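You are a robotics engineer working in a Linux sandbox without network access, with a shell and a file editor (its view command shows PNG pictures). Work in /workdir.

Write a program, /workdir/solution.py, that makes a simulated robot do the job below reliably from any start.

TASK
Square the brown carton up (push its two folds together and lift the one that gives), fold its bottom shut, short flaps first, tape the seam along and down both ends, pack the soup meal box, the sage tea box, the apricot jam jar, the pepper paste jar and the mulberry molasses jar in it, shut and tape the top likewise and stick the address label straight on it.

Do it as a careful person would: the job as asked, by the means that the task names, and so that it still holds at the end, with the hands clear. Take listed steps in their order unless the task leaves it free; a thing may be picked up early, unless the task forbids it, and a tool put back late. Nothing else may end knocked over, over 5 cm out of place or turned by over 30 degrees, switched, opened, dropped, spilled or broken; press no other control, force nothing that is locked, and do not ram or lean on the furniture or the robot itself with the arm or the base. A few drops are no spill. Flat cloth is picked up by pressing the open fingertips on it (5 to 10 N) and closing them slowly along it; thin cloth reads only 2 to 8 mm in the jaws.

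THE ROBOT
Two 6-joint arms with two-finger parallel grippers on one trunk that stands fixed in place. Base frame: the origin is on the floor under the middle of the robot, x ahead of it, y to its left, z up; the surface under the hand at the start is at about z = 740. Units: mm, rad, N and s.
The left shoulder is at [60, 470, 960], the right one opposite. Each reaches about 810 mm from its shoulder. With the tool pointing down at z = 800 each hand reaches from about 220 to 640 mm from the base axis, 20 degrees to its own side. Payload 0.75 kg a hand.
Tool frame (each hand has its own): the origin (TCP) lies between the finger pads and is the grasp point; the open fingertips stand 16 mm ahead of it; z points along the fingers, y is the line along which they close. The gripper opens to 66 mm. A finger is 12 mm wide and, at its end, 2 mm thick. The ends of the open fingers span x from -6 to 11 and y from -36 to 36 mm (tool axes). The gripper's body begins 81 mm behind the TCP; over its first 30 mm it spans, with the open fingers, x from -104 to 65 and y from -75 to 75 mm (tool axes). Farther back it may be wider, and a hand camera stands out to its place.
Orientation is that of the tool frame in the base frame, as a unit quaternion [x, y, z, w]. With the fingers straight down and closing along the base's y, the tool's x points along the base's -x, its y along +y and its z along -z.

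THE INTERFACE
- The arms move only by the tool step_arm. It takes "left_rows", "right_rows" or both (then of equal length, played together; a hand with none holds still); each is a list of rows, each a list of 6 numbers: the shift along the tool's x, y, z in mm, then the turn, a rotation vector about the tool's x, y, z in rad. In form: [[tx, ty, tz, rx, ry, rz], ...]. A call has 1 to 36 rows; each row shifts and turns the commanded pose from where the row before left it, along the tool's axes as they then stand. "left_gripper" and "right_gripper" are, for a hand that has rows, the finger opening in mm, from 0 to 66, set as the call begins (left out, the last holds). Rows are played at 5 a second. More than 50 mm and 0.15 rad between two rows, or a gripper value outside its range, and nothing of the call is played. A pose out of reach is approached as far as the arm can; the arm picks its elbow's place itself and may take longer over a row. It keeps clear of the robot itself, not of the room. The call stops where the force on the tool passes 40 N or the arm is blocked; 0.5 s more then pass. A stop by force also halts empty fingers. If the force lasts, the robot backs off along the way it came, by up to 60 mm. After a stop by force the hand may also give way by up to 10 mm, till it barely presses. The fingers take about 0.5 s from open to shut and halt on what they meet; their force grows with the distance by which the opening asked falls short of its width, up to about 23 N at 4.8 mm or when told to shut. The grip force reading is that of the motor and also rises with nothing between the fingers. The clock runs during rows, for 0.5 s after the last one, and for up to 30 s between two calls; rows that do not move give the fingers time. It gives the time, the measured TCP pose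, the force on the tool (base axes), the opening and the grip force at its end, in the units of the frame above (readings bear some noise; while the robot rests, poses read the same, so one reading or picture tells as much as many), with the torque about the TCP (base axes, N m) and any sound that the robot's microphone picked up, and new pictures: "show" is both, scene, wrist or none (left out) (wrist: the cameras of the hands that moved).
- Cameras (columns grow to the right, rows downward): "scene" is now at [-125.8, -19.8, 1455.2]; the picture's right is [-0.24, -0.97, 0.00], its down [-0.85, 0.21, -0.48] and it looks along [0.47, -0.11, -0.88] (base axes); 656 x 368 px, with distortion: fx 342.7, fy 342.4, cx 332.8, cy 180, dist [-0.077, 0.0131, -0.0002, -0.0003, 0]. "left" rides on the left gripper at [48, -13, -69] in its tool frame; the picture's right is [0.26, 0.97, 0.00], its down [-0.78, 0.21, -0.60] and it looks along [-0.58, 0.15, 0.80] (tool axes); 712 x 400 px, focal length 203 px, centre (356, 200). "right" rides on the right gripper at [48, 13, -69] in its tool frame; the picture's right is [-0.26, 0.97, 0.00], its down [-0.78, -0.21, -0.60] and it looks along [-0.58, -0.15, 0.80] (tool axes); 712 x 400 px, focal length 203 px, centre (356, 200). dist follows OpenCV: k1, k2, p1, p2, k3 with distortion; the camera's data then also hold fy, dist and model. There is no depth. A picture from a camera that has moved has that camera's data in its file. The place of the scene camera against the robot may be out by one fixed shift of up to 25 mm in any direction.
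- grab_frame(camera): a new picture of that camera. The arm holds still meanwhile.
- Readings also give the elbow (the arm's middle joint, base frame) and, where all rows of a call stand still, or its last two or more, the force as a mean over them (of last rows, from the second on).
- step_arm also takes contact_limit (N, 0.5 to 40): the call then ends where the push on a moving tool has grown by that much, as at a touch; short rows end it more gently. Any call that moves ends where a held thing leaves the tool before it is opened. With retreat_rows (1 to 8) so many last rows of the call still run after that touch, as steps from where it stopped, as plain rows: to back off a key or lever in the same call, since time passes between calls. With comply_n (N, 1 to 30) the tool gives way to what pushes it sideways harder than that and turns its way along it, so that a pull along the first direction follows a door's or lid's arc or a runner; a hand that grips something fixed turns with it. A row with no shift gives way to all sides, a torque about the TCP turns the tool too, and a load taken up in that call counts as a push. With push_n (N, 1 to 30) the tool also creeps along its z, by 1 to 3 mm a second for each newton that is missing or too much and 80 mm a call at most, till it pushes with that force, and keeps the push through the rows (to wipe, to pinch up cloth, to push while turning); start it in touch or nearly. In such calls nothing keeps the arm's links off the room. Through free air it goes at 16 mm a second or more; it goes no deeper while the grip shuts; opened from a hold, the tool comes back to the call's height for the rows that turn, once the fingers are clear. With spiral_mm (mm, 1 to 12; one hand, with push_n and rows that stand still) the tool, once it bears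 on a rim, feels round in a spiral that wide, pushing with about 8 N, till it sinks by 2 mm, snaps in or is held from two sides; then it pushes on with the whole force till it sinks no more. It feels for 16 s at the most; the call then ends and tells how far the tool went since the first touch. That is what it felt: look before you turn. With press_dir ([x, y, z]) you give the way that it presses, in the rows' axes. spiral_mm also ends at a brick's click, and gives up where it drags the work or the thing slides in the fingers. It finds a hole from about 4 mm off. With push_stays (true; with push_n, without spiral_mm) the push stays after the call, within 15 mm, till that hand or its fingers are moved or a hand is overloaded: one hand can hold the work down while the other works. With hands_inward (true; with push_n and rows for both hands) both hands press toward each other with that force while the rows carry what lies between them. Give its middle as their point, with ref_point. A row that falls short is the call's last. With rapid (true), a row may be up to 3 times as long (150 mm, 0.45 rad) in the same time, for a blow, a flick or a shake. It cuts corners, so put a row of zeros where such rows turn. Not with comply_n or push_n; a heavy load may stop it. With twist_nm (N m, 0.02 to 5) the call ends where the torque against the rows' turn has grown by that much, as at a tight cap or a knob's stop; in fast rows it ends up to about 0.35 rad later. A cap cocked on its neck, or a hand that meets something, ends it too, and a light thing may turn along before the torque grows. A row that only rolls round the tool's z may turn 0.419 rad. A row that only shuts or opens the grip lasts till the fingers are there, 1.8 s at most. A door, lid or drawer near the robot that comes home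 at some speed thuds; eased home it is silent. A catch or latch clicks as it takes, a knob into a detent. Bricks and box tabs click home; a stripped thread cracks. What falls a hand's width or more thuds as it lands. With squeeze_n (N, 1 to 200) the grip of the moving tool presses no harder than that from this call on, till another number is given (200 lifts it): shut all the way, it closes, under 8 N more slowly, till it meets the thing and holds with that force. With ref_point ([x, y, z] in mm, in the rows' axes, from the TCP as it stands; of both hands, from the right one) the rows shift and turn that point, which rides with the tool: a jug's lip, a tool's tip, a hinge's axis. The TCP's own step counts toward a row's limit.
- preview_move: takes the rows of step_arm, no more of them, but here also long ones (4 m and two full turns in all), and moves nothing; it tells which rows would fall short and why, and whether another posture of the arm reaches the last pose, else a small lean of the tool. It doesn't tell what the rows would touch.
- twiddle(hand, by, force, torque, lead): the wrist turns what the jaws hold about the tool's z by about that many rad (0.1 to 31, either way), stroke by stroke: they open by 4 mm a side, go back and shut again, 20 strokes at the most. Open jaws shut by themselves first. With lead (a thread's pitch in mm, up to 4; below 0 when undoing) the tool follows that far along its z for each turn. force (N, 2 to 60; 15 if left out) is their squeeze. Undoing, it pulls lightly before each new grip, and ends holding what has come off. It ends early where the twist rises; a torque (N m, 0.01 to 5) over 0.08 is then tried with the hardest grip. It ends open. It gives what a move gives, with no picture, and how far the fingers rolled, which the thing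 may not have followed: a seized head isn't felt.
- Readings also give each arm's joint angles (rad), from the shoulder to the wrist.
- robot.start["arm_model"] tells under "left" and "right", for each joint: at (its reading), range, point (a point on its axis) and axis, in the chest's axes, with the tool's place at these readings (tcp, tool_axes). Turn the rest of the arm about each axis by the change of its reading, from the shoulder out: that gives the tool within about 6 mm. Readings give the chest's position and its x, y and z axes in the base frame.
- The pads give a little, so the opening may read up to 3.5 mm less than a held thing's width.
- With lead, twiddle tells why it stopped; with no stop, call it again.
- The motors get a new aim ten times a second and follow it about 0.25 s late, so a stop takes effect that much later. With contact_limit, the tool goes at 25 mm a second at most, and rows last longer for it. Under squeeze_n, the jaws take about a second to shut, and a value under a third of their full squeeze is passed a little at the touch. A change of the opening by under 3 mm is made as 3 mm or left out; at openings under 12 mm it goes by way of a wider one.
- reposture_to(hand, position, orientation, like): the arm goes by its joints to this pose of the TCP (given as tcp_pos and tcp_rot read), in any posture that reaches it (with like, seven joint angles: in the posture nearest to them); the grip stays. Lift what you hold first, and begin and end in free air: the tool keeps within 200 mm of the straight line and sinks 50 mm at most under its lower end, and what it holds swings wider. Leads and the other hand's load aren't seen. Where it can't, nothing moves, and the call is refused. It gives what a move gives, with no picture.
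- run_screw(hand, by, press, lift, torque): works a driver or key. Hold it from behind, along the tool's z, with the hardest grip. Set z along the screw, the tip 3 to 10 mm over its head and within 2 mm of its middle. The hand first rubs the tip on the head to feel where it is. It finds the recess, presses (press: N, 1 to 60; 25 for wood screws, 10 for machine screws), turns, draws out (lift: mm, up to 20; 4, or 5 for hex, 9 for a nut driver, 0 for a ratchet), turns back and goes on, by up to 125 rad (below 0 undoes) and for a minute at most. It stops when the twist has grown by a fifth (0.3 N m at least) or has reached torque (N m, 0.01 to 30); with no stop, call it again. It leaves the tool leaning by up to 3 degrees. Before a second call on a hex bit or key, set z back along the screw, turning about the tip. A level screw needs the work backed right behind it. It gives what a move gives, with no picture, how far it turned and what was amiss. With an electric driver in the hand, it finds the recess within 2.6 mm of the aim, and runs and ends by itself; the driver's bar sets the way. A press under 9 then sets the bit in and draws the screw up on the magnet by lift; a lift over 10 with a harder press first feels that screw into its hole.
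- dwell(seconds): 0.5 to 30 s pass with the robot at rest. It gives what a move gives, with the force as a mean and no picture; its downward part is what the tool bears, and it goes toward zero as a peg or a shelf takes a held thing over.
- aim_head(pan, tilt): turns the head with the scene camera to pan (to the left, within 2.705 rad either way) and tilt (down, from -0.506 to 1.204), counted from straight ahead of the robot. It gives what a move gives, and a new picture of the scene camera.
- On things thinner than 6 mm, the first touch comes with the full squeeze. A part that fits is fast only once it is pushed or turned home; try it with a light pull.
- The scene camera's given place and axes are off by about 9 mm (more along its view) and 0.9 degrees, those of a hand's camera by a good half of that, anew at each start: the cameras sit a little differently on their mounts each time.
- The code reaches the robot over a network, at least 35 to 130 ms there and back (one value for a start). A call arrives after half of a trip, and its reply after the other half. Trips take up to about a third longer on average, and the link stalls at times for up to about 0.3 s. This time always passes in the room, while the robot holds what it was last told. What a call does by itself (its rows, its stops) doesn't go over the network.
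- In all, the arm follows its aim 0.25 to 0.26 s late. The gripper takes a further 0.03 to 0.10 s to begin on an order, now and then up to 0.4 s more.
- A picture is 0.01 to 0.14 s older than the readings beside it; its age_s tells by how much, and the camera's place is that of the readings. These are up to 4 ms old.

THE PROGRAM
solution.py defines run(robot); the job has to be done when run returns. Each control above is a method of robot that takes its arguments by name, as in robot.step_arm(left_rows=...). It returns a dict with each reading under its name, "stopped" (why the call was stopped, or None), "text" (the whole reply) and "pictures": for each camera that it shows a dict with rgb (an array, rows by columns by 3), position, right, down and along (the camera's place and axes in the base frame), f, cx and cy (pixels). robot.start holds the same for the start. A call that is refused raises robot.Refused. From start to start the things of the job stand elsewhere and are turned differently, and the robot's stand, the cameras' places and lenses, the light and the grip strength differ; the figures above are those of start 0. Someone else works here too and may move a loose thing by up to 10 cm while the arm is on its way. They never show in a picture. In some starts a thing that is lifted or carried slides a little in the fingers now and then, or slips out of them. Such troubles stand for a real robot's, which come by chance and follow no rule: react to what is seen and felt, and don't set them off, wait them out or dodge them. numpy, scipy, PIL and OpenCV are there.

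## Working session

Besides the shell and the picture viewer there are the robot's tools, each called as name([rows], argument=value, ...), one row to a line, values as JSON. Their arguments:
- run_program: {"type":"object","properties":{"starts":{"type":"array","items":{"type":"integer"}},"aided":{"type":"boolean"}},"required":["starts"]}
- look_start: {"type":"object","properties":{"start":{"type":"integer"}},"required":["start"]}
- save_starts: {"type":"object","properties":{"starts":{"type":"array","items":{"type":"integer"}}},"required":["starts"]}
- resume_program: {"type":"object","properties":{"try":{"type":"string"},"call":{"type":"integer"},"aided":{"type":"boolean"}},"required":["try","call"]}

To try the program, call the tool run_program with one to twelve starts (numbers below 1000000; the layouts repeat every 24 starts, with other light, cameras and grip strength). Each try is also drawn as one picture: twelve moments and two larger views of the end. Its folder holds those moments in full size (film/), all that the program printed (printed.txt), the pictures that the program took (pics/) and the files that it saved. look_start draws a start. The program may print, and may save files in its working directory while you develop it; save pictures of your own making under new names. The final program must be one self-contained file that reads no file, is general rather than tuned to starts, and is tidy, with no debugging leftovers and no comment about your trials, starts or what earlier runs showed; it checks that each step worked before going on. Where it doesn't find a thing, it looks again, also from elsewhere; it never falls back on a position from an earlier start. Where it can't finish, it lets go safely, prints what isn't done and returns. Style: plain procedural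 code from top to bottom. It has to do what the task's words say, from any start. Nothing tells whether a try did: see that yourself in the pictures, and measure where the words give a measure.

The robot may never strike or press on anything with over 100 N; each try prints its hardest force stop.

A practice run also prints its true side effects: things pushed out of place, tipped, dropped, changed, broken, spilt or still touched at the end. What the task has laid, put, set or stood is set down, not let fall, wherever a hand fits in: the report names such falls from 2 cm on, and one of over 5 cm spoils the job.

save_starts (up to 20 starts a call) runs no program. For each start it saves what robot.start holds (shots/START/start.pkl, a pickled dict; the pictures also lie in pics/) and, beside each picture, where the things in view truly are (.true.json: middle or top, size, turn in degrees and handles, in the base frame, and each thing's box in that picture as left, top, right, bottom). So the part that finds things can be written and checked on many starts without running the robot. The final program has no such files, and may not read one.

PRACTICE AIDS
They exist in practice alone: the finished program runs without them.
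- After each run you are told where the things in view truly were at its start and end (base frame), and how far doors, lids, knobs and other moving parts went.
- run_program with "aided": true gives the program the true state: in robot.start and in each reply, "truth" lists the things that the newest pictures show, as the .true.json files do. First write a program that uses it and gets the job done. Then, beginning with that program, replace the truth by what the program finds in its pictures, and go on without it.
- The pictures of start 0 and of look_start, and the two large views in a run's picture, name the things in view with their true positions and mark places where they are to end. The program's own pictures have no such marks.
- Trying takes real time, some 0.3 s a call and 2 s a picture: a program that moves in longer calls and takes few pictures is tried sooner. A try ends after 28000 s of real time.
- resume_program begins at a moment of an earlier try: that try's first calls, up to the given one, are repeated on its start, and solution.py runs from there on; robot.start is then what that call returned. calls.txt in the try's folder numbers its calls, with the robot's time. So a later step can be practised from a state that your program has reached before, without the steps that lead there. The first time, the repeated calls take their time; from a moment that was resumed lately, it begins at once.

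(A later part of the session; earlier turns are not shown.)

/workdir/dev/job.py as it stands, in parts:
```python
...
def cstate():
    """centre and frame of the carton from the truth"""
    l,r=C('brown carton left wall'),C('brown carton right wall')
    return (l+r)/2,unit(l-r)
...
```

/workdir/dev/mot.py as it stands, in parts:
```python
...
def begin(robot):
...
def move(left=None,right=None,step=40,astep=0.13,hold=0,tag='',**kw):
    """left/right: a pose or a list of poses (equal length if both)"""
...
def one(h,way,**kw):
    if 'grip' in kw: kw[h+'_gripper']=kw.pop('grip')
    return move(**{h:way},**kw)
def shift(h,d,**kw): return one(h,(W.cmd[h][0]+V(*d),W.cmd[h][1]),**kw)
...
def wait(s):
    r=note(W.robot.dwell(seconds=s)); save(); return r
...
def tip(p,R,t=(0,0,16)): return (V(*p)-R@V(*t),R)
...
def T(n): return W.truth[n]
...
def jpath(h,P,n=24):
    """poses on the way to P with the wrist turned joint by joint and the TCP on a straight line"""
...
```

resume_program(try="039_start0", call=84, aided=true)

```text
start 0: the program ran to its end; ended at 212 s after 8 calls; force stops 0; side effects: pc carton is still touched; pc carton front bottom is still touched; picture: runs/040_start0/film.png
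truly, at the start (base frame, mm): brown carton middle [395.0, -225.0, 742.0], turned -90.0 degrees; soup meal box middle [424.0, 32.0, 754.0], turned -46.0 degrees; brown carton inside top [350.0, -225.0, 818.0], turned -90.0 degrees; sage tea box middle [385.0, 181.0, 753.0], turned 118.0 degrees; apricot jam jar middle [268.0, 204.0, 770.0], turned 156.0 degrees; pepper paste jar middle [531.0, 94.0, 770.0], turned 77.0 degrees; mulberry molasses jar middle [290.0, 120.0, 770.0], turned -90.0 degrees; address label middle [520.0, -15.0, 815.0], turned -90.0 degrees; brown carton left bottom flap middle [310.0, -190.0, 748.0], turned to 0.0 degrees (shut 90.0, open 0.0); brown carton left wall middle [395.0, -190.0, 748.0], turned to 2.0 degrees (shut 90.0, open 0.0); brown carton front bottom flap middle [306.0, -225.0, 742.0], turned to 0.0 degrees (shut 90.0, open 0.0); brown carton left top flap middle [480.0, -190.0, 748.0], turned to 0.0 degrees (shut 90.0, open 0.0); brown carton front top flap middle [484.0, -225.0, 742.0], turned to 0.0 degrees (shut 90.0, open 0.0); label feeder middle [546.0, -15.0, 777.0], turned -90.0 degrees; brown carton back bottom flap middle [306.0, -375.0, 751.0], turned to 0.0 degrees (shut 90.0, open 0.0); brown carton back wall middle [395.0, -375.0, 751.0], turned to 178.0 degrees (shut 90.0, open 0.0)
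truly, at the end (base frame, mm): brown carton middle [274.0, -191.0, 866.0], turned -103.0 degrees; soup meal box middle [447.0, 15.0, 754.0], turned -43.0 degrees; brown carton inside top [349.0, -208.0, 911.0], turned -103.0 degrees; sage tea box middle [385.0, 181.0, 753.0], turned 118.0 degrees; apricot jam jar middle [268.0, 204.0, 770.0], turned 156.0 degrees; pepper paste jar middle [531.0, 94.0, 770.0], turned 77.0 degrees; mulberry molasses jar middle [291.0, 307.0, 770.0], turned -91.0 degrees; address label middle [520.0, -15.0, 815.0], turned -90.0 degrees; brown carton left bottom flap middle [363.0, -139.0, 914.0], turned to 88.3 degrees (shut 90.0, open 0.0); brown carton front bottom flap middle [293.0, -195.0, 950.0], turned to 30.7 degrees (shut 90.0, open 0.0); brown carton left wall middle [373.0, -102.0, 866.0], turned to 87.4 degrees (shut 90.0, open 0.0); brown carton back bottom flap middle [393.0, -224.0, 940.0], turned to 52.4 degrees (shut 90.0, open 0.0); brown carton right bottom flap middle [334.0, -283.0, 914.0], turned to 88.8 degrees (shut 90.0, open 0.0); brown carton back wall middle [423.0, -231.0, 866.0], turned to 92.6 degrees (shut 90.0, open 0.0); brown carton right wall middle [324.0, -320.0, 866.0], turned to 87.4 degrees (shut 90.0, open 0.0); brown carton left top flap middle [373.0, -101.0, 781.0], turned to -1.3 degrees (shut 90.0, open 0.0)
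truly, parts that move: brown carton left bottom flap turns from 90 (shut) to 0 (open) degrees: 0 at the start, 0 to 91.4 on the way, 88.3 at the end; brown carton left wall turns from 90 (shut) to 0 (open) degrees: 2 at the start, 2 to 89.2 on the way, 87.4 at the end; brown carton front bottom flap turns from 90 (shut) to 0 (open) degrees: 0 at the start, -0.1 to 61 on the way, 30.7 at the end; brown carton left top flap turns from 90 (shut) to 0 (open) degrees: 0 at the start, -1.4 to 0 on the way, -1.3 at the end; brown carton front top flap turns from 90 (shut) to 0 (open) degrees: 0 at the start, 0 to 3.9 on the way, 3.9 at the end; brown carton back bottom flap turns from 90 (shut) to 0 (open) degrees: 0 at the start, -2.8 to 90.3 on the way, 52.4 at the end; brown carton back wall turns from 90 (shut) to 0 (open) degrees: 178 at the start, 90.8 to 178 on the way, 92.6 at the end; brown carton right bottom flap turns from 90 (shut) to 0 (open) degrees: 44.5 at the start, 44.5 to 106.2 on the way, 88.8 at the end
resumed from /workdir/runs/039_start0/st/0022.pkl
[ 356. -207.  917.]
#23  r [ 459 -232 1056] e[-2 -2 -2] [-1  1  0] F[-6 -3 -2] w0 
#24  r [ 406 -238  978] e[ 9 -8  0] [ 0 -1 -1] F[10  0  6] w0 C[268, -199, 866] y-97 t90 backB=22 backwall=91 frontB=54 leftB=89 leftT=-1 leftwall=88 rightB=86 rightwall=88
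#25  r [ 381 -234  937] e[ 8 -4 11] [ 1 -2 -1] F[ 3 -3 13] w0 C[266, -199, 866] y-97 t90 backB=90 backwall=90 frontB=54 leftB=89 leftwall=89 rightB=89 rightwall=89
#26  l [ 332 -128  957] e[-9 -6 10] [-1  0 -1] F[ 0 -4  4] w66 
#27  l [340 -40 981] e[-1 -3 -6] [0 0 0] F[ 5 -7 -1] w66 C[266, -188, 866] y-99 t90 backB=90 backwall=92 frontB=30 leftB=89 leftwall=87 rightB=89 rightwall=87
[ 341.5 -203.5  917. ]
#28  l [ 309  -66 1007] e[  2   4 -13] [1 1 1] F[ 0  0 -4] w66 
#29  l [ 323 -130  945] e[-16 -10  32] [-3  0 -1] F[-8 11 16] w66 C[270, -189, 866] y-99 t90 backB=90 backwall=92 frontB=39 leftB=89 leftT=-1 leftwall=87 rightB=89 rightwall=87
#30  r [ 369 -291 1018] e[-4 -1 -8] [-1  1  0] F[ 0  0 -4] w0 C[274, -191, 866] y-103 t90 backB=52 backwall=92 frontB=30 leftB=88 leftT=-1 leftwall=87 rightB=88 rightwall=87
```

```bash
cd /workdir; cat >> dev/job.py <<'E'
def cz(z=917):
    c,y=cstate(); c[2]=z
    return c,rz(np.radians((T('brown carton')['yaw']+90+90)%180-90))
E
cat > solution.py <<'E'
import sys; sys.path.insert(0,'/workdir/dev')
from job import *
def run(robot):
    begin(robot)
    shift('left',[-10,60,70],grip=0,show='scene')
    c,Z=cz()
    def arc(s,a,r=58,out=0,dz=0,y=0):
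        t=np.radians(a); return tip(c+Z@V(s*(75-r*np.sin(t)+(5+out)*np.cos(t)),y,r*np.cos(t)+(5+out)*np.sin(t)+dz),ori(90,30,0) if s>0 else ori(-70,48,0))
    move(right=[arc(1,50,58,30,20,-25),arc(1,50,58,10,0,-25)],left=jpath('left',arc(-1,30,58,25,10,25)))
    move(right=[arc(1,a,y=-25) for a in(50,60,75,90,100)],left=[arc(-1,a,y=25) for a in (35,55,75,90,108)],step=8,show='scene')
    wait(20)
    move(right=[arc(1,a,y=-25) for a in(70,40)]+[arc(1,40,58,40,40,-100)],left=[arc(-1,a,y=25) for a in (70,40)]+[arc(-1,40,58,20,40,60)],step=15,show='scene')
    c,Z=cz()
    def hold(x,z,y=70): return tip(c+Z@V(x,y,z),Z@ori(-90,55,0))
    one('left',jpath('left',hold(0,85)),grip=56,show='scene')
    one('left',[hold(-3,-18)],step=10,show='both')
E
python3 dry.py 040 30
```

```text
dry run ok
```

resume_program(try="040_start0", call=92, aided=true)

```text
start 0: the program ran to its end; ended at 255 s after 7 calls; force stops 0; side effects: pc carton front bottom is still touched; pc carton back bottom is still touched; picture: runs/041_start0/film.png
truly, at the start (base frame, mm): brown carton middle [395.0, -225.0, 742.0], turned -90.0 degrees; soup meal box middle [424.0, 32.0, 754.0], turned -46.0 degrees; brown carton inside top [350.0, -225.0, 818.0], turned -90.0 degrees; sage tea box middle [385.0, 181.0, 753.0], turned 118.0 degrees; apricot jam jar middle [268.0, 204.0, 770.0], turned 156.0 degrees; pepper paste jar middle [531.0, 94.0, 770.0], turned 77.0 degrees; mulberry molasses jar middle [290.0, 120.0, 770.0], turned -90.0 degrees; address label middle [520.0, -15.0, 815.0], turned -90.0 degrees; brown carton left bottom flap middle [310.0, -190.0, 748.0], turned to 0.0 degrees (shut 90.0, open 0.0); brown carton left wall middle [395.0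, -190.0, 748.0], turned to 2.0 degrees (shut 90.0, open 0.0); brown carton front bottom flap middle [306.0, -225.0, 742.0], turned to 0.0 degrees (shut 90.0, open 0.0); brown carton left top flap middle [480.0, -190.0, 748.0], turned to 0.0 degrees (shut 90.0, open 0.0); brown carton front top flap middle [484.0, -225.0, 742.0], turned to 0.0 degrees (shut 90.0, open 0.0); label feeder middle [546.0, -15.0, 777.0], turned -90.0 degrees; brown carton back bottom flap middle [306.0, -375.0, 751.0], turned to 0.0 degrees (shut 90.0, open 0.0); brown carton back wall middle [395.0, -375.0, 751.0], turned to 178.0 degrees (shut 90.0, open 0.0)
truly, at the end (base frame, mm): brown carton middle [330.0, -149.0, 880.0], turned -80.0 degrees; soup meal box middle [434.0, 15.0, 754.0], turned -49.0 degrees; brown carton inside top [408.0, -141.0, 923.0], turned -80.0 degrees; sage tea box middle [385.0, 181.0, 753.0], turned 118.0 degrees; apricot jam jar middle [268.0, 204.0, 770.0], turned 156.0 degrees; pepper paste jar middle [531.0, 94.0, 770.0], turned 77.0 degrees; mulberry molasses jar middle [291.0, 307.0, 770.0], turned -91.0 degrees; address label middle [520.0, -15.0, 815.0], turned -90.0 degrees; brown carton left bottom flap middle [395.0, -69.0, 936.0], turned to 89.1 degrees (shut 90.0, open 0.0); brown carton front bottom flap middle [369.0, -150.0, 942.0], turned to 71.3 degrees (shut 90.0, open 0.0); brown carton left wall middle [386.0, -25.0, 894.0], turned to 90.3 degrees (shut 90.0, open 0.0); brown carton back bottom flap middle [447.0, -134.0, 935.0], turned to 79.5 degrees (shut 90.0, open 0.0); brown carton right bottom flap middle [421.0, -212.0, 915.0], turned to 88.9 degrees (shut 90.0, open 0.0); brown carton back wall middle [481.0, -120.0, 877.0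], turned to 89.7 degrees (shut 90.0, open 0.0); brown carton left top flap middle [383.0, -14.0, 810.0], turned to 0.5 degrees (shut 90.0, open 0.0); brown carton right wall middle [426.0, -243.0, 863.0], turned to 90.3 degrees (shut 90.0, open 0.0)
truly, parts that move: brown carton left bottom flap turns from 90 (shut) to 0 (open) degrees: 0 at the start, 0 to 91.4 on the way, 89.1 at the end; brown carton left wall turns from 90 (shut) to 0 (open) degrees: 2 at the start, 2 to 92.5 on the way, 90.3 at the end; brown carton front bottom flap turns from 90 (shut) to 0 (open) degrees: 0 at the start, -6.3 to 71.3 on the way, 71.3 at the end; brown carton left top flap turns from 90 (shut) to 0 (open) degrees: 0 at the start, -1.3 to 1.1 on the way, 0.5 at the end; brown carton front top flap turns from 90 (shut) to 0 (open) degrees: 0 at the start, -2.4 to 4 on the way, 0.1 at the end; brown carton back bottom flap turns from 90 (shut) to 0 (open) degrees: 0 at the start, -2.8 to 90.3 on the way, 79.5 at the end; brown carton back wall turns from 90 (shut) to 0 (open) degrees: 178 at the start, 87.6 to 178 on the way, 89.7 at the end; brown carton right bottom flap turns from 90 (shut) to 0 (open) degrees: 85.4 at the start, 84.6 to 90 on the way, 88.9 at the end
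resumed from /workdir/runs/040_start0/st/0030.pkl
#31  l [325 -66 972] e[ -4  -6 -10] [ 0  0 -1] F[ 5 -7 -3] w2 C[314, -143, 901] y-97 t85 backB=52 frontB=4 frontT=-1 leftB=87 leftT=1 leftwall=87 rightB=88 rightwall=87
#32  l [ 306 -110  997] e[-11   0  -6] [ 1  1 -1] F[-6 10 -3] w3 r [ 430 -196  982] e[ 4 -3  3] [ 0 -1  0] F[2 0 2] w0 
#33  l [ 341 -136  952] e[-29 -20  38] [-3  0 -3] F[-12  14  19] w3 r [ 413 -193  947] e[10 -3 21] [ 1 -2 -1] F[ 4 -5 23] w0 C[356, -202, 877] y-71 t90 backB=48 backwall=87 frontB=-3 frontT=-2 leftB=88 leftwall=92 rightB=84 rightwall=92
#35  l [ 334  -80 1018] e[ -2  -3 -10] [1 1 0] F[ 4 -8 -1] w3 r [ 447 -268 1032] e[ -2   3 -13] [-1  2  0] F[-1  1 -3] w0 C[348, -149, 946] y-73 t93 backB=48 frontB=-4 leftB=88 leftwall=92 rightB=84 rightwall=92
#36  l [ 380  -56 1014] e[-16 -12   3] [-1  1 -2] F[ 2 -7  4] w56 C[319, -135, 887] y-84 t93 backB=46 backwall=89 frontB=34 leftB=87 leftwall=90 rightB=86 rightwall=90
#37  l [374 -70 967] e[-19 -25  59] [-6 -2 -2] F[-9  4 24] w53 C[330, -149, 880] y-80 t91 backB=79 backwall=89 frontB=70 leftB=89 leftwall=90 rightB=88 rightwall=90
```

```bash
cd /workdir; cat > solution.py <<'E'
import sys; sys.path.insert(0,'/workdir/dev')
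from job import *
def run(robot):
    begin(robot)
    c,Z=cz()
    def arc(s,a,r=58,out=0,dz=0,y=0):
        t=np.radians(a); return tip(c+Z@V(s*(75-r*np.sin(t)+(5+out)*np.cos(t)),y,r*np.cos(t)+(5+out)*np.sin(t)+dz),ori(90,30,0) if s>0 else ori(-70,50,0))
    shift('left',[0,30,50])
    one('left',jpath('left',arc(-1,30,58,35,20,40)),grip=0,show='scene')
    one('left',[arc(-1,a,y=35) for a in (30,50,70)],step=8,show='scene')
    one('left',[arc(-1,a,y=35) for a in (90,112)],step=8,show='both')
    wait(20)
    move(right=[arc(1,a,y=-25) for a in(70,40)]+[arc(1,40,58,40,40,-100)],left=[arc(-1,a,y=25) for a in (70,40)]+[arc(-1,40,58,20,40,60)],step=15,show='scene')
    c,Z=cz()
    def hold(x,z,y=70): return tip(c+Z@V(x,y,z),Z@ori(-90,55,0))
    one('left',jpath('left',hold(0,85)),grip=56,show='scene')
    one('left',[hold(-3,-18)],step=10,show='both')
E
python3 dry.py 040 27
```

```text
dry run ok
```

resume_program(try="040_start0", call=89, aided=true)

```text
start 0: the program ran to its end; ended at 245 s after 8 calls; force stops 0; side effects: pc carton back bottom is still touched; pc carton front bottom is still touched; picture: runs/042_start0/film.png
truly, at the start (base frame, mm): brown carton middle [395.0, -225.0, 742.0], turned -90.0 degrees; soup meal box middle [424.0, 32.0, 754.0], turned -46.0 degrees; brown carton inside top [350.0, -225.0, 818.0], turned -90.0 degrees; sage tea box middle [385.0, 181.0, 753.0], turned 118.0 degrees; apricot jam jar middle [268.0, 204.0, 770.0], turned 156.0 degrees; pepper paste jar middle [531.0, 94.0, 770.0], turned 77.0 degrees; mulberry molasses jar middle [290.0, 120.0, 770.0], turned -90.0 degrees; address label middle [520.0, -15.0, 815.0], turned -90.0 degrees; brown carton left bottom flap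 middle [310.0, -190.0, 748.0], turned to 0.0 degrees (shut 90.0, open 0.0); brown carton left wall middle [395.0, -190.0, 748.0], turned to 2.0 degrees (shut 90.0, open 0.0); brown carton front bottom flap middle [306.0, -225.0, 742.0], turned to 0.0 degrees (shut 90.0, open 0.0); brown carton left top flap middle [480.0, -190.0, 748.0], turned to 0.0 degrees (shut 90.0, open 0.0); brown carton front top flap middle [484.0, -225.0, 742.0], turned to 0.0 degrees (shut 90.0, open 0.0); label feeder middle [546.0, -15.0, 777.0], turned -90.0 degrees; brown carton back bottom flap middle [306.0, -375.0, 751.0], turned to 0.0 degrees (shut 90.0, open 0.0); brown carton back wall middle [395.0, -375.0, 751.0], turned to 178.0 degrees (shut 90.0, open 0.0)
truly, at the end (base frame, mm): brown carton middle [251.0, -187.0, 866.0], turned -105.0 degrees; soup meal box middle [447.0, 15.0, 754.0], turned -43.0 degrees; brown carton inside top [325.0, -207.0, 911.0], turned -105.0 degrees; sage tea box middle [385.0, 181.0, 753.0], turned 118.0 degrees; apricot jam jar middle [268.0, 204.0, 770.0], turned 156.0 degrees; pepper paste jar middle [531.0, 94.0, 770.0], turned 77.0 degrees; mulberry molasses jar middle [291.0, 307.0, 770.0], turned -91.0 degrees; address label middle [520.0, -15.0, 815.0], turned -90.0 degrees; brown carton left bottom flap middle [343.0, -138.0, 913.0], turned to 89.7 degrees (shut 90.0, open 0.0); brown carton front bottom flap middle [288.0, -197.0, 917.0], turned to 90.0 degrees (shut 90.0, open 0.0); brown carton left wall middle [354.0, -102.0, 866.0], turned to 88.3 degrees (shut 90.0, open 0.0); brown carton back bottom flap middle [361.0, -222.0, 920.0], turned to 85.5 degrees (shut 90.0, open 0.0); brown carton back wall middle [398.0, -232.0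, 866.0], turned to 91.7 degrees (shut 90.0, open 0.0); brown carton right bottom flap middle [306.0, -281.0, 913.0], turned to 89.7 degrees (shut 90.0, open 0.0); brown carton left top flap middle [354.0, -101.0, 781.0], turned to -1.2 degrees (shut 90.0, open 0.0); brown carton front top flap middle [252.0, -188.0, 778.0], turned to 1.1 degrees (shut 90.0, open 0.0)
truly, parts that move: brown carton left bottom flap turns from 90 (shut) to 0 (open) degrees: 0 at the start, 0 to 91.4 on the way, 89.7 at the end; brown carton left wall turns from 90 (shut) to 0 (open) degrees: 2 at the start, 2 to 89.2 on the way, 88.3 at the end; brown carton front bottom flap turns from 90 (shut) to 0 (open) degrees: 0 at the start, 0 to 90.3 on the way, 90 at the end; brown carton left top flap turns from 90 (shut) to 0 (open) degrees: 0 at the start, -1.3 to 0 on the way, -1.2 at the end; brown carton front top flap turns from 90 (shut) to 0 (open) degrees: 0 at the start, 0 to 4 on the way, 1.1 at the end; brown carton back bottom flap turns from 90 (shut) to 0 (open) degrees: 0 at the start, -2.8 to 90.3 on the way, 85.5 at the end; brown carton back wall turns from 90 (shut) to 0 (open) degrees: 178 at the start, 90.8 to 178 on the way, 91.7 at the end; brown carton right bottom flap turns from 90 (shut) to 0 (open) degrees: 85.4 at the start, 85.4 to 90 on the way, 89.7 at the end
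resumed from /workdir/runs/040_start0/st/0027.pkl
#28  l [ 340  -10 1034] e[-1 -2 -3] [0 0 0] F[ 6 -5 -1] w66 
#29  l [ 264 -135 1016] e[ 0  5 -1] [0 0 0] F[-2  9 -1] w0 C[266, -188, 866] y-99 t90 backB=90 backwall=92 frontB=30 frontT=2 leftB=89 leftT=-1 leftwall=87 rightB=89 rightwall=87
#30  l [ 305 -157  959] e[-16  -3   7] [ 0  0 -1] F[-8 12  4] w0 C[267, -188, 866] y-99 t90 backB=90 backwall=92 frontB=54 frontT=1 leftB=89 leftT=-1 leftwall=87 rightB=89 rightwall=87
#31  l [ 322 -162  936] e[-1 -7 26] [-3 -1  0] F[ 0 -2  8] w0 C[267, -191, 866] y-99 t90 backB=90 backwall=91 frontB=90 frontT=1 leftB=89 leftwall=88 rightB=89 rightwall=88
#33  l [ 288 -126 1018] e[-2 -2 -9] [1 0 0] F[  2 -10   0] w0 r [ 394 -319 1036] e[-3  2 -8] [0 1 0] F[ 0  0 -4] w0 C[250, -187, 866] y-105 t90 backB=52 backwall=91 frontB=52 leftB=88 leftT=-1 leftwall=88 rightB=88 rightwall=88
#34  l [ 343 -128 1013] e[-2  1  1] [0 0 0] F[-8 10 -2] w56 C[250, -187, 866] y-105 t90 backB=52 backwall=91 frontB=52 leftB=88 leftT=-1 leftwall=88 rightB=88 rightwall=88
#35  l [ 346 -135  943] e[ 4 -7 35] [-3 -1  1] F[ 2 -4 14] w56 C[251, -187, 866] y-105 t90 backB=85 backwall=91 frontB=90 frontT=1 leftB=89 leftT=-1 leftwall=88 rightB=89
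```

```bash
cd /workdir; ls; ls runs | tail -5; cat dev/kin.py; cat dev/mot.py
```

```text
dev
dry.py
m
mont.py
pics
runs
shots
solution.py
start0
tmp
038_start0
039_start0
040_start0
041_start0
042_start0
import numpy as np
from scipy.spatial.transform import Rotation as Rot
np.set_printoptions(precision=1, suppress=True, linewidth=200)
SIDE={'left':1,'right':-1}
UPPER,FORE,HAND,CRANK=305.9,300.0,199.7,0.1974
LIM=np.array([[-3.054,3.054],[-1.815,1.2217],[0.035,3.106],[-3.054,3.054],[-1.832,2.199],[-3.054,3.054]])
def V(*a): return np.array(a,float)
def unit(v): v=np.asarray(v,float); return v/np.linalg.norm(v)
def rx(a): c,s=np.cos(a),np.sin(a); return np.array([[1,0,0],[0,c,-s],[0,s,c]])
def ry(a): c,s=np.cos(a),np.sin(a); return np.array([[c,0,s],[0,1,0],[-s,0,c]])
def rz(a): c,s=np.cos(a),np.sin(a); return np.array([[c,-s,0],[s,c,0],[0,0,1]])
def shoulder(h): return V(60,470*SIDE[h],960)
def fk(h,q,full=False):
    s=-SIDE[h]
    A=rz(s*q[0]); e=shoulder(h)+A@ry(q[1]+CRANK)@V(0,0,UPPER)
    B=A@ry(q[1]+q[2]); w=e+B@V(0,0,FORE)
    R=B@rz(s*q[3])@ry(q[4])@rz(s*q[5])
    p=w+R[:,2]*HAND
    return (p,R,e,w) if full else (p,R)
def ik(h,p,R,near=None):
    s=-SIDE[h]
    w=p-R[:,2]*HAND-shoulder(h); d=np.linalg.norm(w)
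    if d>UPPER+FORE-1 or d<60: return None
    az=np.arctan2(w[1],w[0])
    up=np.arctan2(np.hypot(w[0],w[1]),w[2])-np.arccos((UPPER**2+d*d-FORE**2)/(2*UPPER*d))
    bend=np.pi-np.arccos((UPPER**2+FORE**2-d*d)/(2*UPPER*FORE))
    q2=up-CRANK; q3=bend+CRANK
    M=(rz(az)@ry(q2+q3)).T@R
    b=np.arccos(np.clip(M[2,2],-1,1)); a=np.arctan2(M[1,2],M[0,2]); c=np.arctan2(M[2,1],-M[2,0])
    wrap=lambda x:(x+np.pi)%(2*np.pi)-np.pi
    sols=[V(s*az,q2,q3,s*a,b,s*c),V(s*az,q2,q3,s*wrap(a+np.pi),-b,s*wrap(c+np.pi))]
    if near is None: return sols[0]
    return min(sols,key=lambda q:np.abs(q-near).sum())
def margin(q):
    return -1 if q is None else min((q-LIM[:,0]).min(),(LIM[:,1]-q).min())
def aim(z,x):
    z=unit(z); x=unit(x-np.dot(x,z)*z); return np.column_stack([x,np.cross(z,x),z])
DOWN=np.array([[-1,0,0],[0,1,0],[0,0,-1.]])
def ori(yaw=0,pitch=0,roll=0):
    """yaw about vertical; pitch: fingers lean out along yaw; roll about the tool z"""
    return rz(np.radians(yaw))@ry(-np.radians(pitch))@DOWN@rz(np.radians(roll))
from kin import *
import cv2, re, pickle, glob, os, json
class W:
    nogun=True; robot=None; last=None; n=0; cmd={}; verbose=True; truth={}; memo={}
def meas(h,r=None):
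    r=r or W.last
    return V(*r[h+'_tcp_pos']), Rot.from_quat(r[h+'_tcp_rot']).as_matrix()
def joints(h): return np.delete(np.array(W.last[h+'_joint angles']),2)
def force(h): return V(*W.last[h+'_ft_force'])
def note(r):
    W.n+=1
    if 'time_s' in r: W.last=r
    for t in r.get('truth') or []: W.truth[t['name']]=t
    for c,p in (r.get('pictures') or {}).items():
        os.makedirs('im',exist_ok=True)
        cv2.imwrite(f'im/{W.n:03d}{c[0]}.png',p['rgb'][:,:,::-1])
        d={k:(v.tolist() if hasattr(v,'tolist') else v) for k,v in p.items() if k!='rgb'}
        json.dump(d,open(f'im/{W.n:03d}{c[0]}.json','w'))
        json.dump(dict(truth=r.get('truth'),read={k:v for k,v in W.last.items() if k not in('pictures','truth','text','arm_model')}),open(f'im/{W.n:03d}.true','w'))
    return r
def save():
    os.makedirs('st',exist_ok=True)
    pickle.dump(dict(n=W.n,cmd=W.cmd,truth=W.truth,memo=W.memo,t=W.last['time_s']),open(f'st/{W.n:04d}.pkl','wb'))
def begin(robot):
    W.robot=robot; W.last=robot.start; W.n=-1; note(robot.start)
    W.cmd={h:meas(h) for h in SIDE}
    if robot.start['time_s']>0:
        best=None
        for f in sorted(glob.glob('/workdir/runs/*/st/*.pkl'),reverse=True):
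            s=pickle.load(open(f,'rb'))
            if abs(s['t']-robot.start['time_s'])<0.26 and all(np.linalg.norm(s['cmd'][h][0]-meas(h)[0])<60 for h in SIDE): best=s; print('resumed from',f); break
        if best: W.n=best['n']; W.cmd=best['cmd']; W.truth=best['truth']; W.memo=best['memo']; note(robot.start); W.n-=1
def between(a,b,t):
    return a[0]+(b[0]-a[0])*t, a[1]@Rot.from_rotvec(Rot.from_matrix(a[1].T@b[1]).as_rotvec()*t).as_matrix()
def gap(a,b): return np.linalg.norm(a[0]-b[0]), np.linalg.norm(Rot.from_matrix(a[1].T@b[1]).as_rotvec())
def row(a,b): return [float(x) for x in np.r_[a[1].T@(b[0]-a[0]),Rot.from_matrix(a[1].T@b[1]).as_rotvec()]]
def tsum(r=None):
    out=[]
    for t in (r or W.last).get('truth') or []:
        n=t['name'].replace('brown carton','C')
        if 'moves' in t: out.append(n[2:].replace('bottom flap','B').replace('top flap','T').replace(' ','')+'=%d'%t['now'])
        elif n=='C': out.append('C%s y%d t%d'%([int(x) for x in t['centre']],t['yaw'],t['tilt']))
        elif 'gun' in n: out.append('gun%s y%d t%d'%([int(x) for x in t['centre']],t['yaw'],t['tilt']))
    return ' '.join(sorted(o for o in out if not o.endswith('=0') and not (o.startswith('gun') and W.nogun)))
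def move(left=None,right=None,step=40,astep=0.13,hold=0,tag='',**kw):
    """left/right: a pose or a list of poses (equal length if both)"""
    ways={h:([w] if isinstance(w,tuple) else list(w)) for h,w in (('left',left),('right',right)) if w is not None}
    path={h:[W.cmd[h]] for h in ways}
    for k in range(max(len(w) for w in ways.values())):
        ends={h:(V(*w[min(k,len(w)-1)][0]),w[min(k,len(w)-1)][1]) for h,w in ways.items()}
        n=int(max(1,*[np.ceil(max(g[0]/step,g[1]/astep)-1e-6) for g in [gap(path[h][-1],ends[h]) for h in ways]]))
        for h in ways:
            a=path[h][-1]; path[h]+=[between(a,ends[h],(i+1)/n) for i in range(n)]
    for h in ways:
        path[h]+=[path[h][-1]]*hold
        q=joints(h); worst=9
        for P in path[h]:
            q2=ik(h,*P,near=q); worst=min(worst,margin(q2)); q=q if q2 is None else q2
        if worst<0.02: raise RuntimeError('reach %s %.2f %s'%(h,worst,[None if (q:=ik(h,*P)) is None else q.round(2).tolist() for P in path[h][::max(1,len(path[h])//4)]]))
    N=len(next(iter(path.values())))-1
    show=kw.pop('show',None)
    for i in range(0,N,36):
        j=min(N,i+36)
        a={h+'_rows':[row(path[h][k],path[h][k+1]) for k in range(i,j)] for h in ways}
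        if show and j==N: a['show']=show
        r=note(W.robot.step_arm(**a,**kw))
        for h in ways: W.cmd[h]=path[h][j]
        odd=[l for l in r['text'].split('\n') if l.split(':')[0].split('_')[0] not in ('left','right','time','chest position','chest axes','head pan, tilt') and 'joints allow' not in l]
        if W.verbose:
            s=''
            for h in ways:
                p,R=meas(h); s+=' %s %s e%s %s F%s w%.0f'%(h[0],p.round().astype(int),(p-W.cmd[h][0]).round().astype(int),np.degrees(Rot.from_matrix(R@W.cmd[h][1].T).as_rotvec()).round().astype(int),force(h).round().astype(int),r[h+'_gripper_width'])
            print('#%d %s%s'%(W.n,tag,s),*[o.replace('the force on the tool changed by as much as was asked; the commanded pose now lies on the row','').replace("'s line, as far along as the tool got",'touch') for o in odd],tsum() if r['pictures'] else '')
        if r['stopped'] and "on the row's line" in r['text']:
            k=i+int(re.search(r'in row (\d+)',r['text']).group(1))
            for h in ways:
                a,b=path[h][k-1],path[h][k]; d=b[0]-a[0]
                t=(meas(h)[0]-a[0]).dot(d)/d.dot(d) if d.dot(d)>1e-6 else 1
                W.cmd[h]=(a[0]+d*t,between(a,b,np.clip(t,0,1))[1])
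        elif r['stopped'] or 'push_n' in kw or 'comply_n' in kw:
            for h in ways: W.cmd[h]=meas(h)
        save()
        if r['stopped']: break
    return r
def one(h,way,**kw):
    if 'grip' in kw: kw[h+'_gripper']=kw.pop('grip')
    return move(**{h:way},**kw)
def shift(h,d,**kw): return one(h,(W.cmd[h][0]+V(*d),W.cmd[h][1]),**kw)
def grip(h,w,hold=3,**kw): return one(h,W.cmd[h],grip=w,hold=hold,**kw)
def snap(c='scene'):
    r=note(W.robot.grab_frame(camera=c)); save(); print('#%d snap %s'%(W.n,c),tsum(r)); return r['pictures'][c]
def head(pan,tilt):
    r=note(W.robot.aim_head(pan=pan,tilt=tilt)); save(); print('#%d head'%W.n,tsum(r)); return r['pictures']['scene']
def wait(s):
    r=note(W.robot.dwell(seconds=s)); save(); return r
def repose(h,P,like=None):
    a={} if like is None else dict(like=[float(x) for x in np.insert(like,2,0)])
    r=note(W.robot.reposture_to(hand=h,position=[float(x) for x in P[0]],orientation=[float(x) for x in Rot.from_matrix(P[1]).as_quat()],**a))
    W.cmd[h]=(V(*P[0]),P[1]); save(); print('#%d repose'%W.n,h,meas(h)[0]-P[0],r['stopped'],joints(h).round(2).tolist()); return r
def campose(h,eye,target,up=(0,0,1)):
    """tool pose which puts the hand camera at eye, looking at target, picture upside down"""
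    s=-SIDE[h]
    along=unit(V(-0.58,-0.15*s,0.80)); right=unit(V(-0.26*s,0.97,0)); right=unit(right-along*right.dot(along)); C=np.column_stack([right,np.cross(along,right),along])
    a=unit(V(*target)-V(*eye)); d=unit(V(*up)-a*a.dot(up)); Wd=np.column_stack([np.cross(d,a),d,a])
    R=Wd@C.T
    return V(*eye)-R@V(48,13*s,-69),R
def tip(p,R,t=(0,0,16)): return (V(*p)-R@V(*t),R)
def gun_truth():
    """gun frame at the roller's centre, in the tool, from the truth"""
    t=W.truth['red tape gun']; p,R=meas('right')
    hc=R.T@(V(*t['handles'][0])-p); d=unit(R.T@(V(*t['centre'])-V(*t['handles'][0])))
    y=V(0,1,0); z=unit(np.cross(d,y)); n=np.cross(z,d); a=np.arctan2(17,90.7)
    x=d*np.cos(a)-n*np.sin(a); G=np.column_stack([x,np.cross(z,x),z])
    return hc+G@V(232,-33.5,0),G
def gunpose(roller,lean,yaw=0):
    o,G=W.memo['gun']
    Gw=rz(np.radians(yaw))@rx(np.radians(lean))@np.column_stack([V(0,0,-1),V(0,1,0),V(1,0,0)])
    R=Gw@G.T
    return V(*roller)-R@o,R
def roller():
    p,R=meas('right'); return p+R@W.memo['gun'][0]
def T(n): return W.truth[n]
def C(n): return V(*W.truth[n]['centre'])
def settle(h,P,tol=1.5,n=3,**kw):
    """go to P and work off the arm's lag"""
    one(h,P,**kw)
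    for i in range(n):
        e=P[0]-meas(h)[0]
        if np.abs(e).max()<tol: break
        one(h,(W.cmd[h][0]+e,P[1]))
def reachori(h,p,yaw,least=0):
    """the most upright tool at p with closing axis across yaw, leaning away from the shoulder"""
    out=unit((p-shoulder(h))*V(1,1,0))
    for lean in range(least,70,2):
        R=Rot.from_rotvec(np.cross(V(0,0,-1),out)*np.radians(lean)).as_matrix()@ori(yaw)
        if np.linalg.norm(p-R[:,2]*HAND-shoulder(h))<585: return R
def squeeze_ori(h,beta,phi,flip=False):
    """fingers toward the carton's end wall (beta off the vertical), turned about y by phi; camera on the low side"""
    s=SIDE[h]
    R=ori(-90*s,beta,180 if flip else 0)
    return ry(-np.radians(phi))@R

def cframe():
    t=T('brown carton'); return V(*t['centre']),rz(np.radians(t['yaw']+90))
def turned(P,o,R): return o+R@(P[0]-o),R@P[1]
def touch(h,d,limit=6,step=2.5):
    """go along d till the tool meets something; it should come from a move in the same direction"""
    r=shift(h,d,step=step,contact_limit=limit)
    return bool(r['stopped'])
def jpath(h,P,n=24):
    """poses on the way to P with the wrist turned joint by joint and the TCP on a straight line"""
    a=W.cmd[h]; q0=ik(h,*a,near=joints(h)); q1=ik(h,*P)
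    out=[]
    for t in np.linspace(0,1,n+1)[1:]:
        p,R=fk(h,q0+(q1-q0)*t); out.append((p,R))
    out[-1]=P
    return out

def natural(h,p,pitch,roll=0):
    """tool in the arm's own plane"""
    d=V(*p)-shoulder(h); return ori(np.degrees(np.arctan2(d[1],d[0])),pitch,roll)
```

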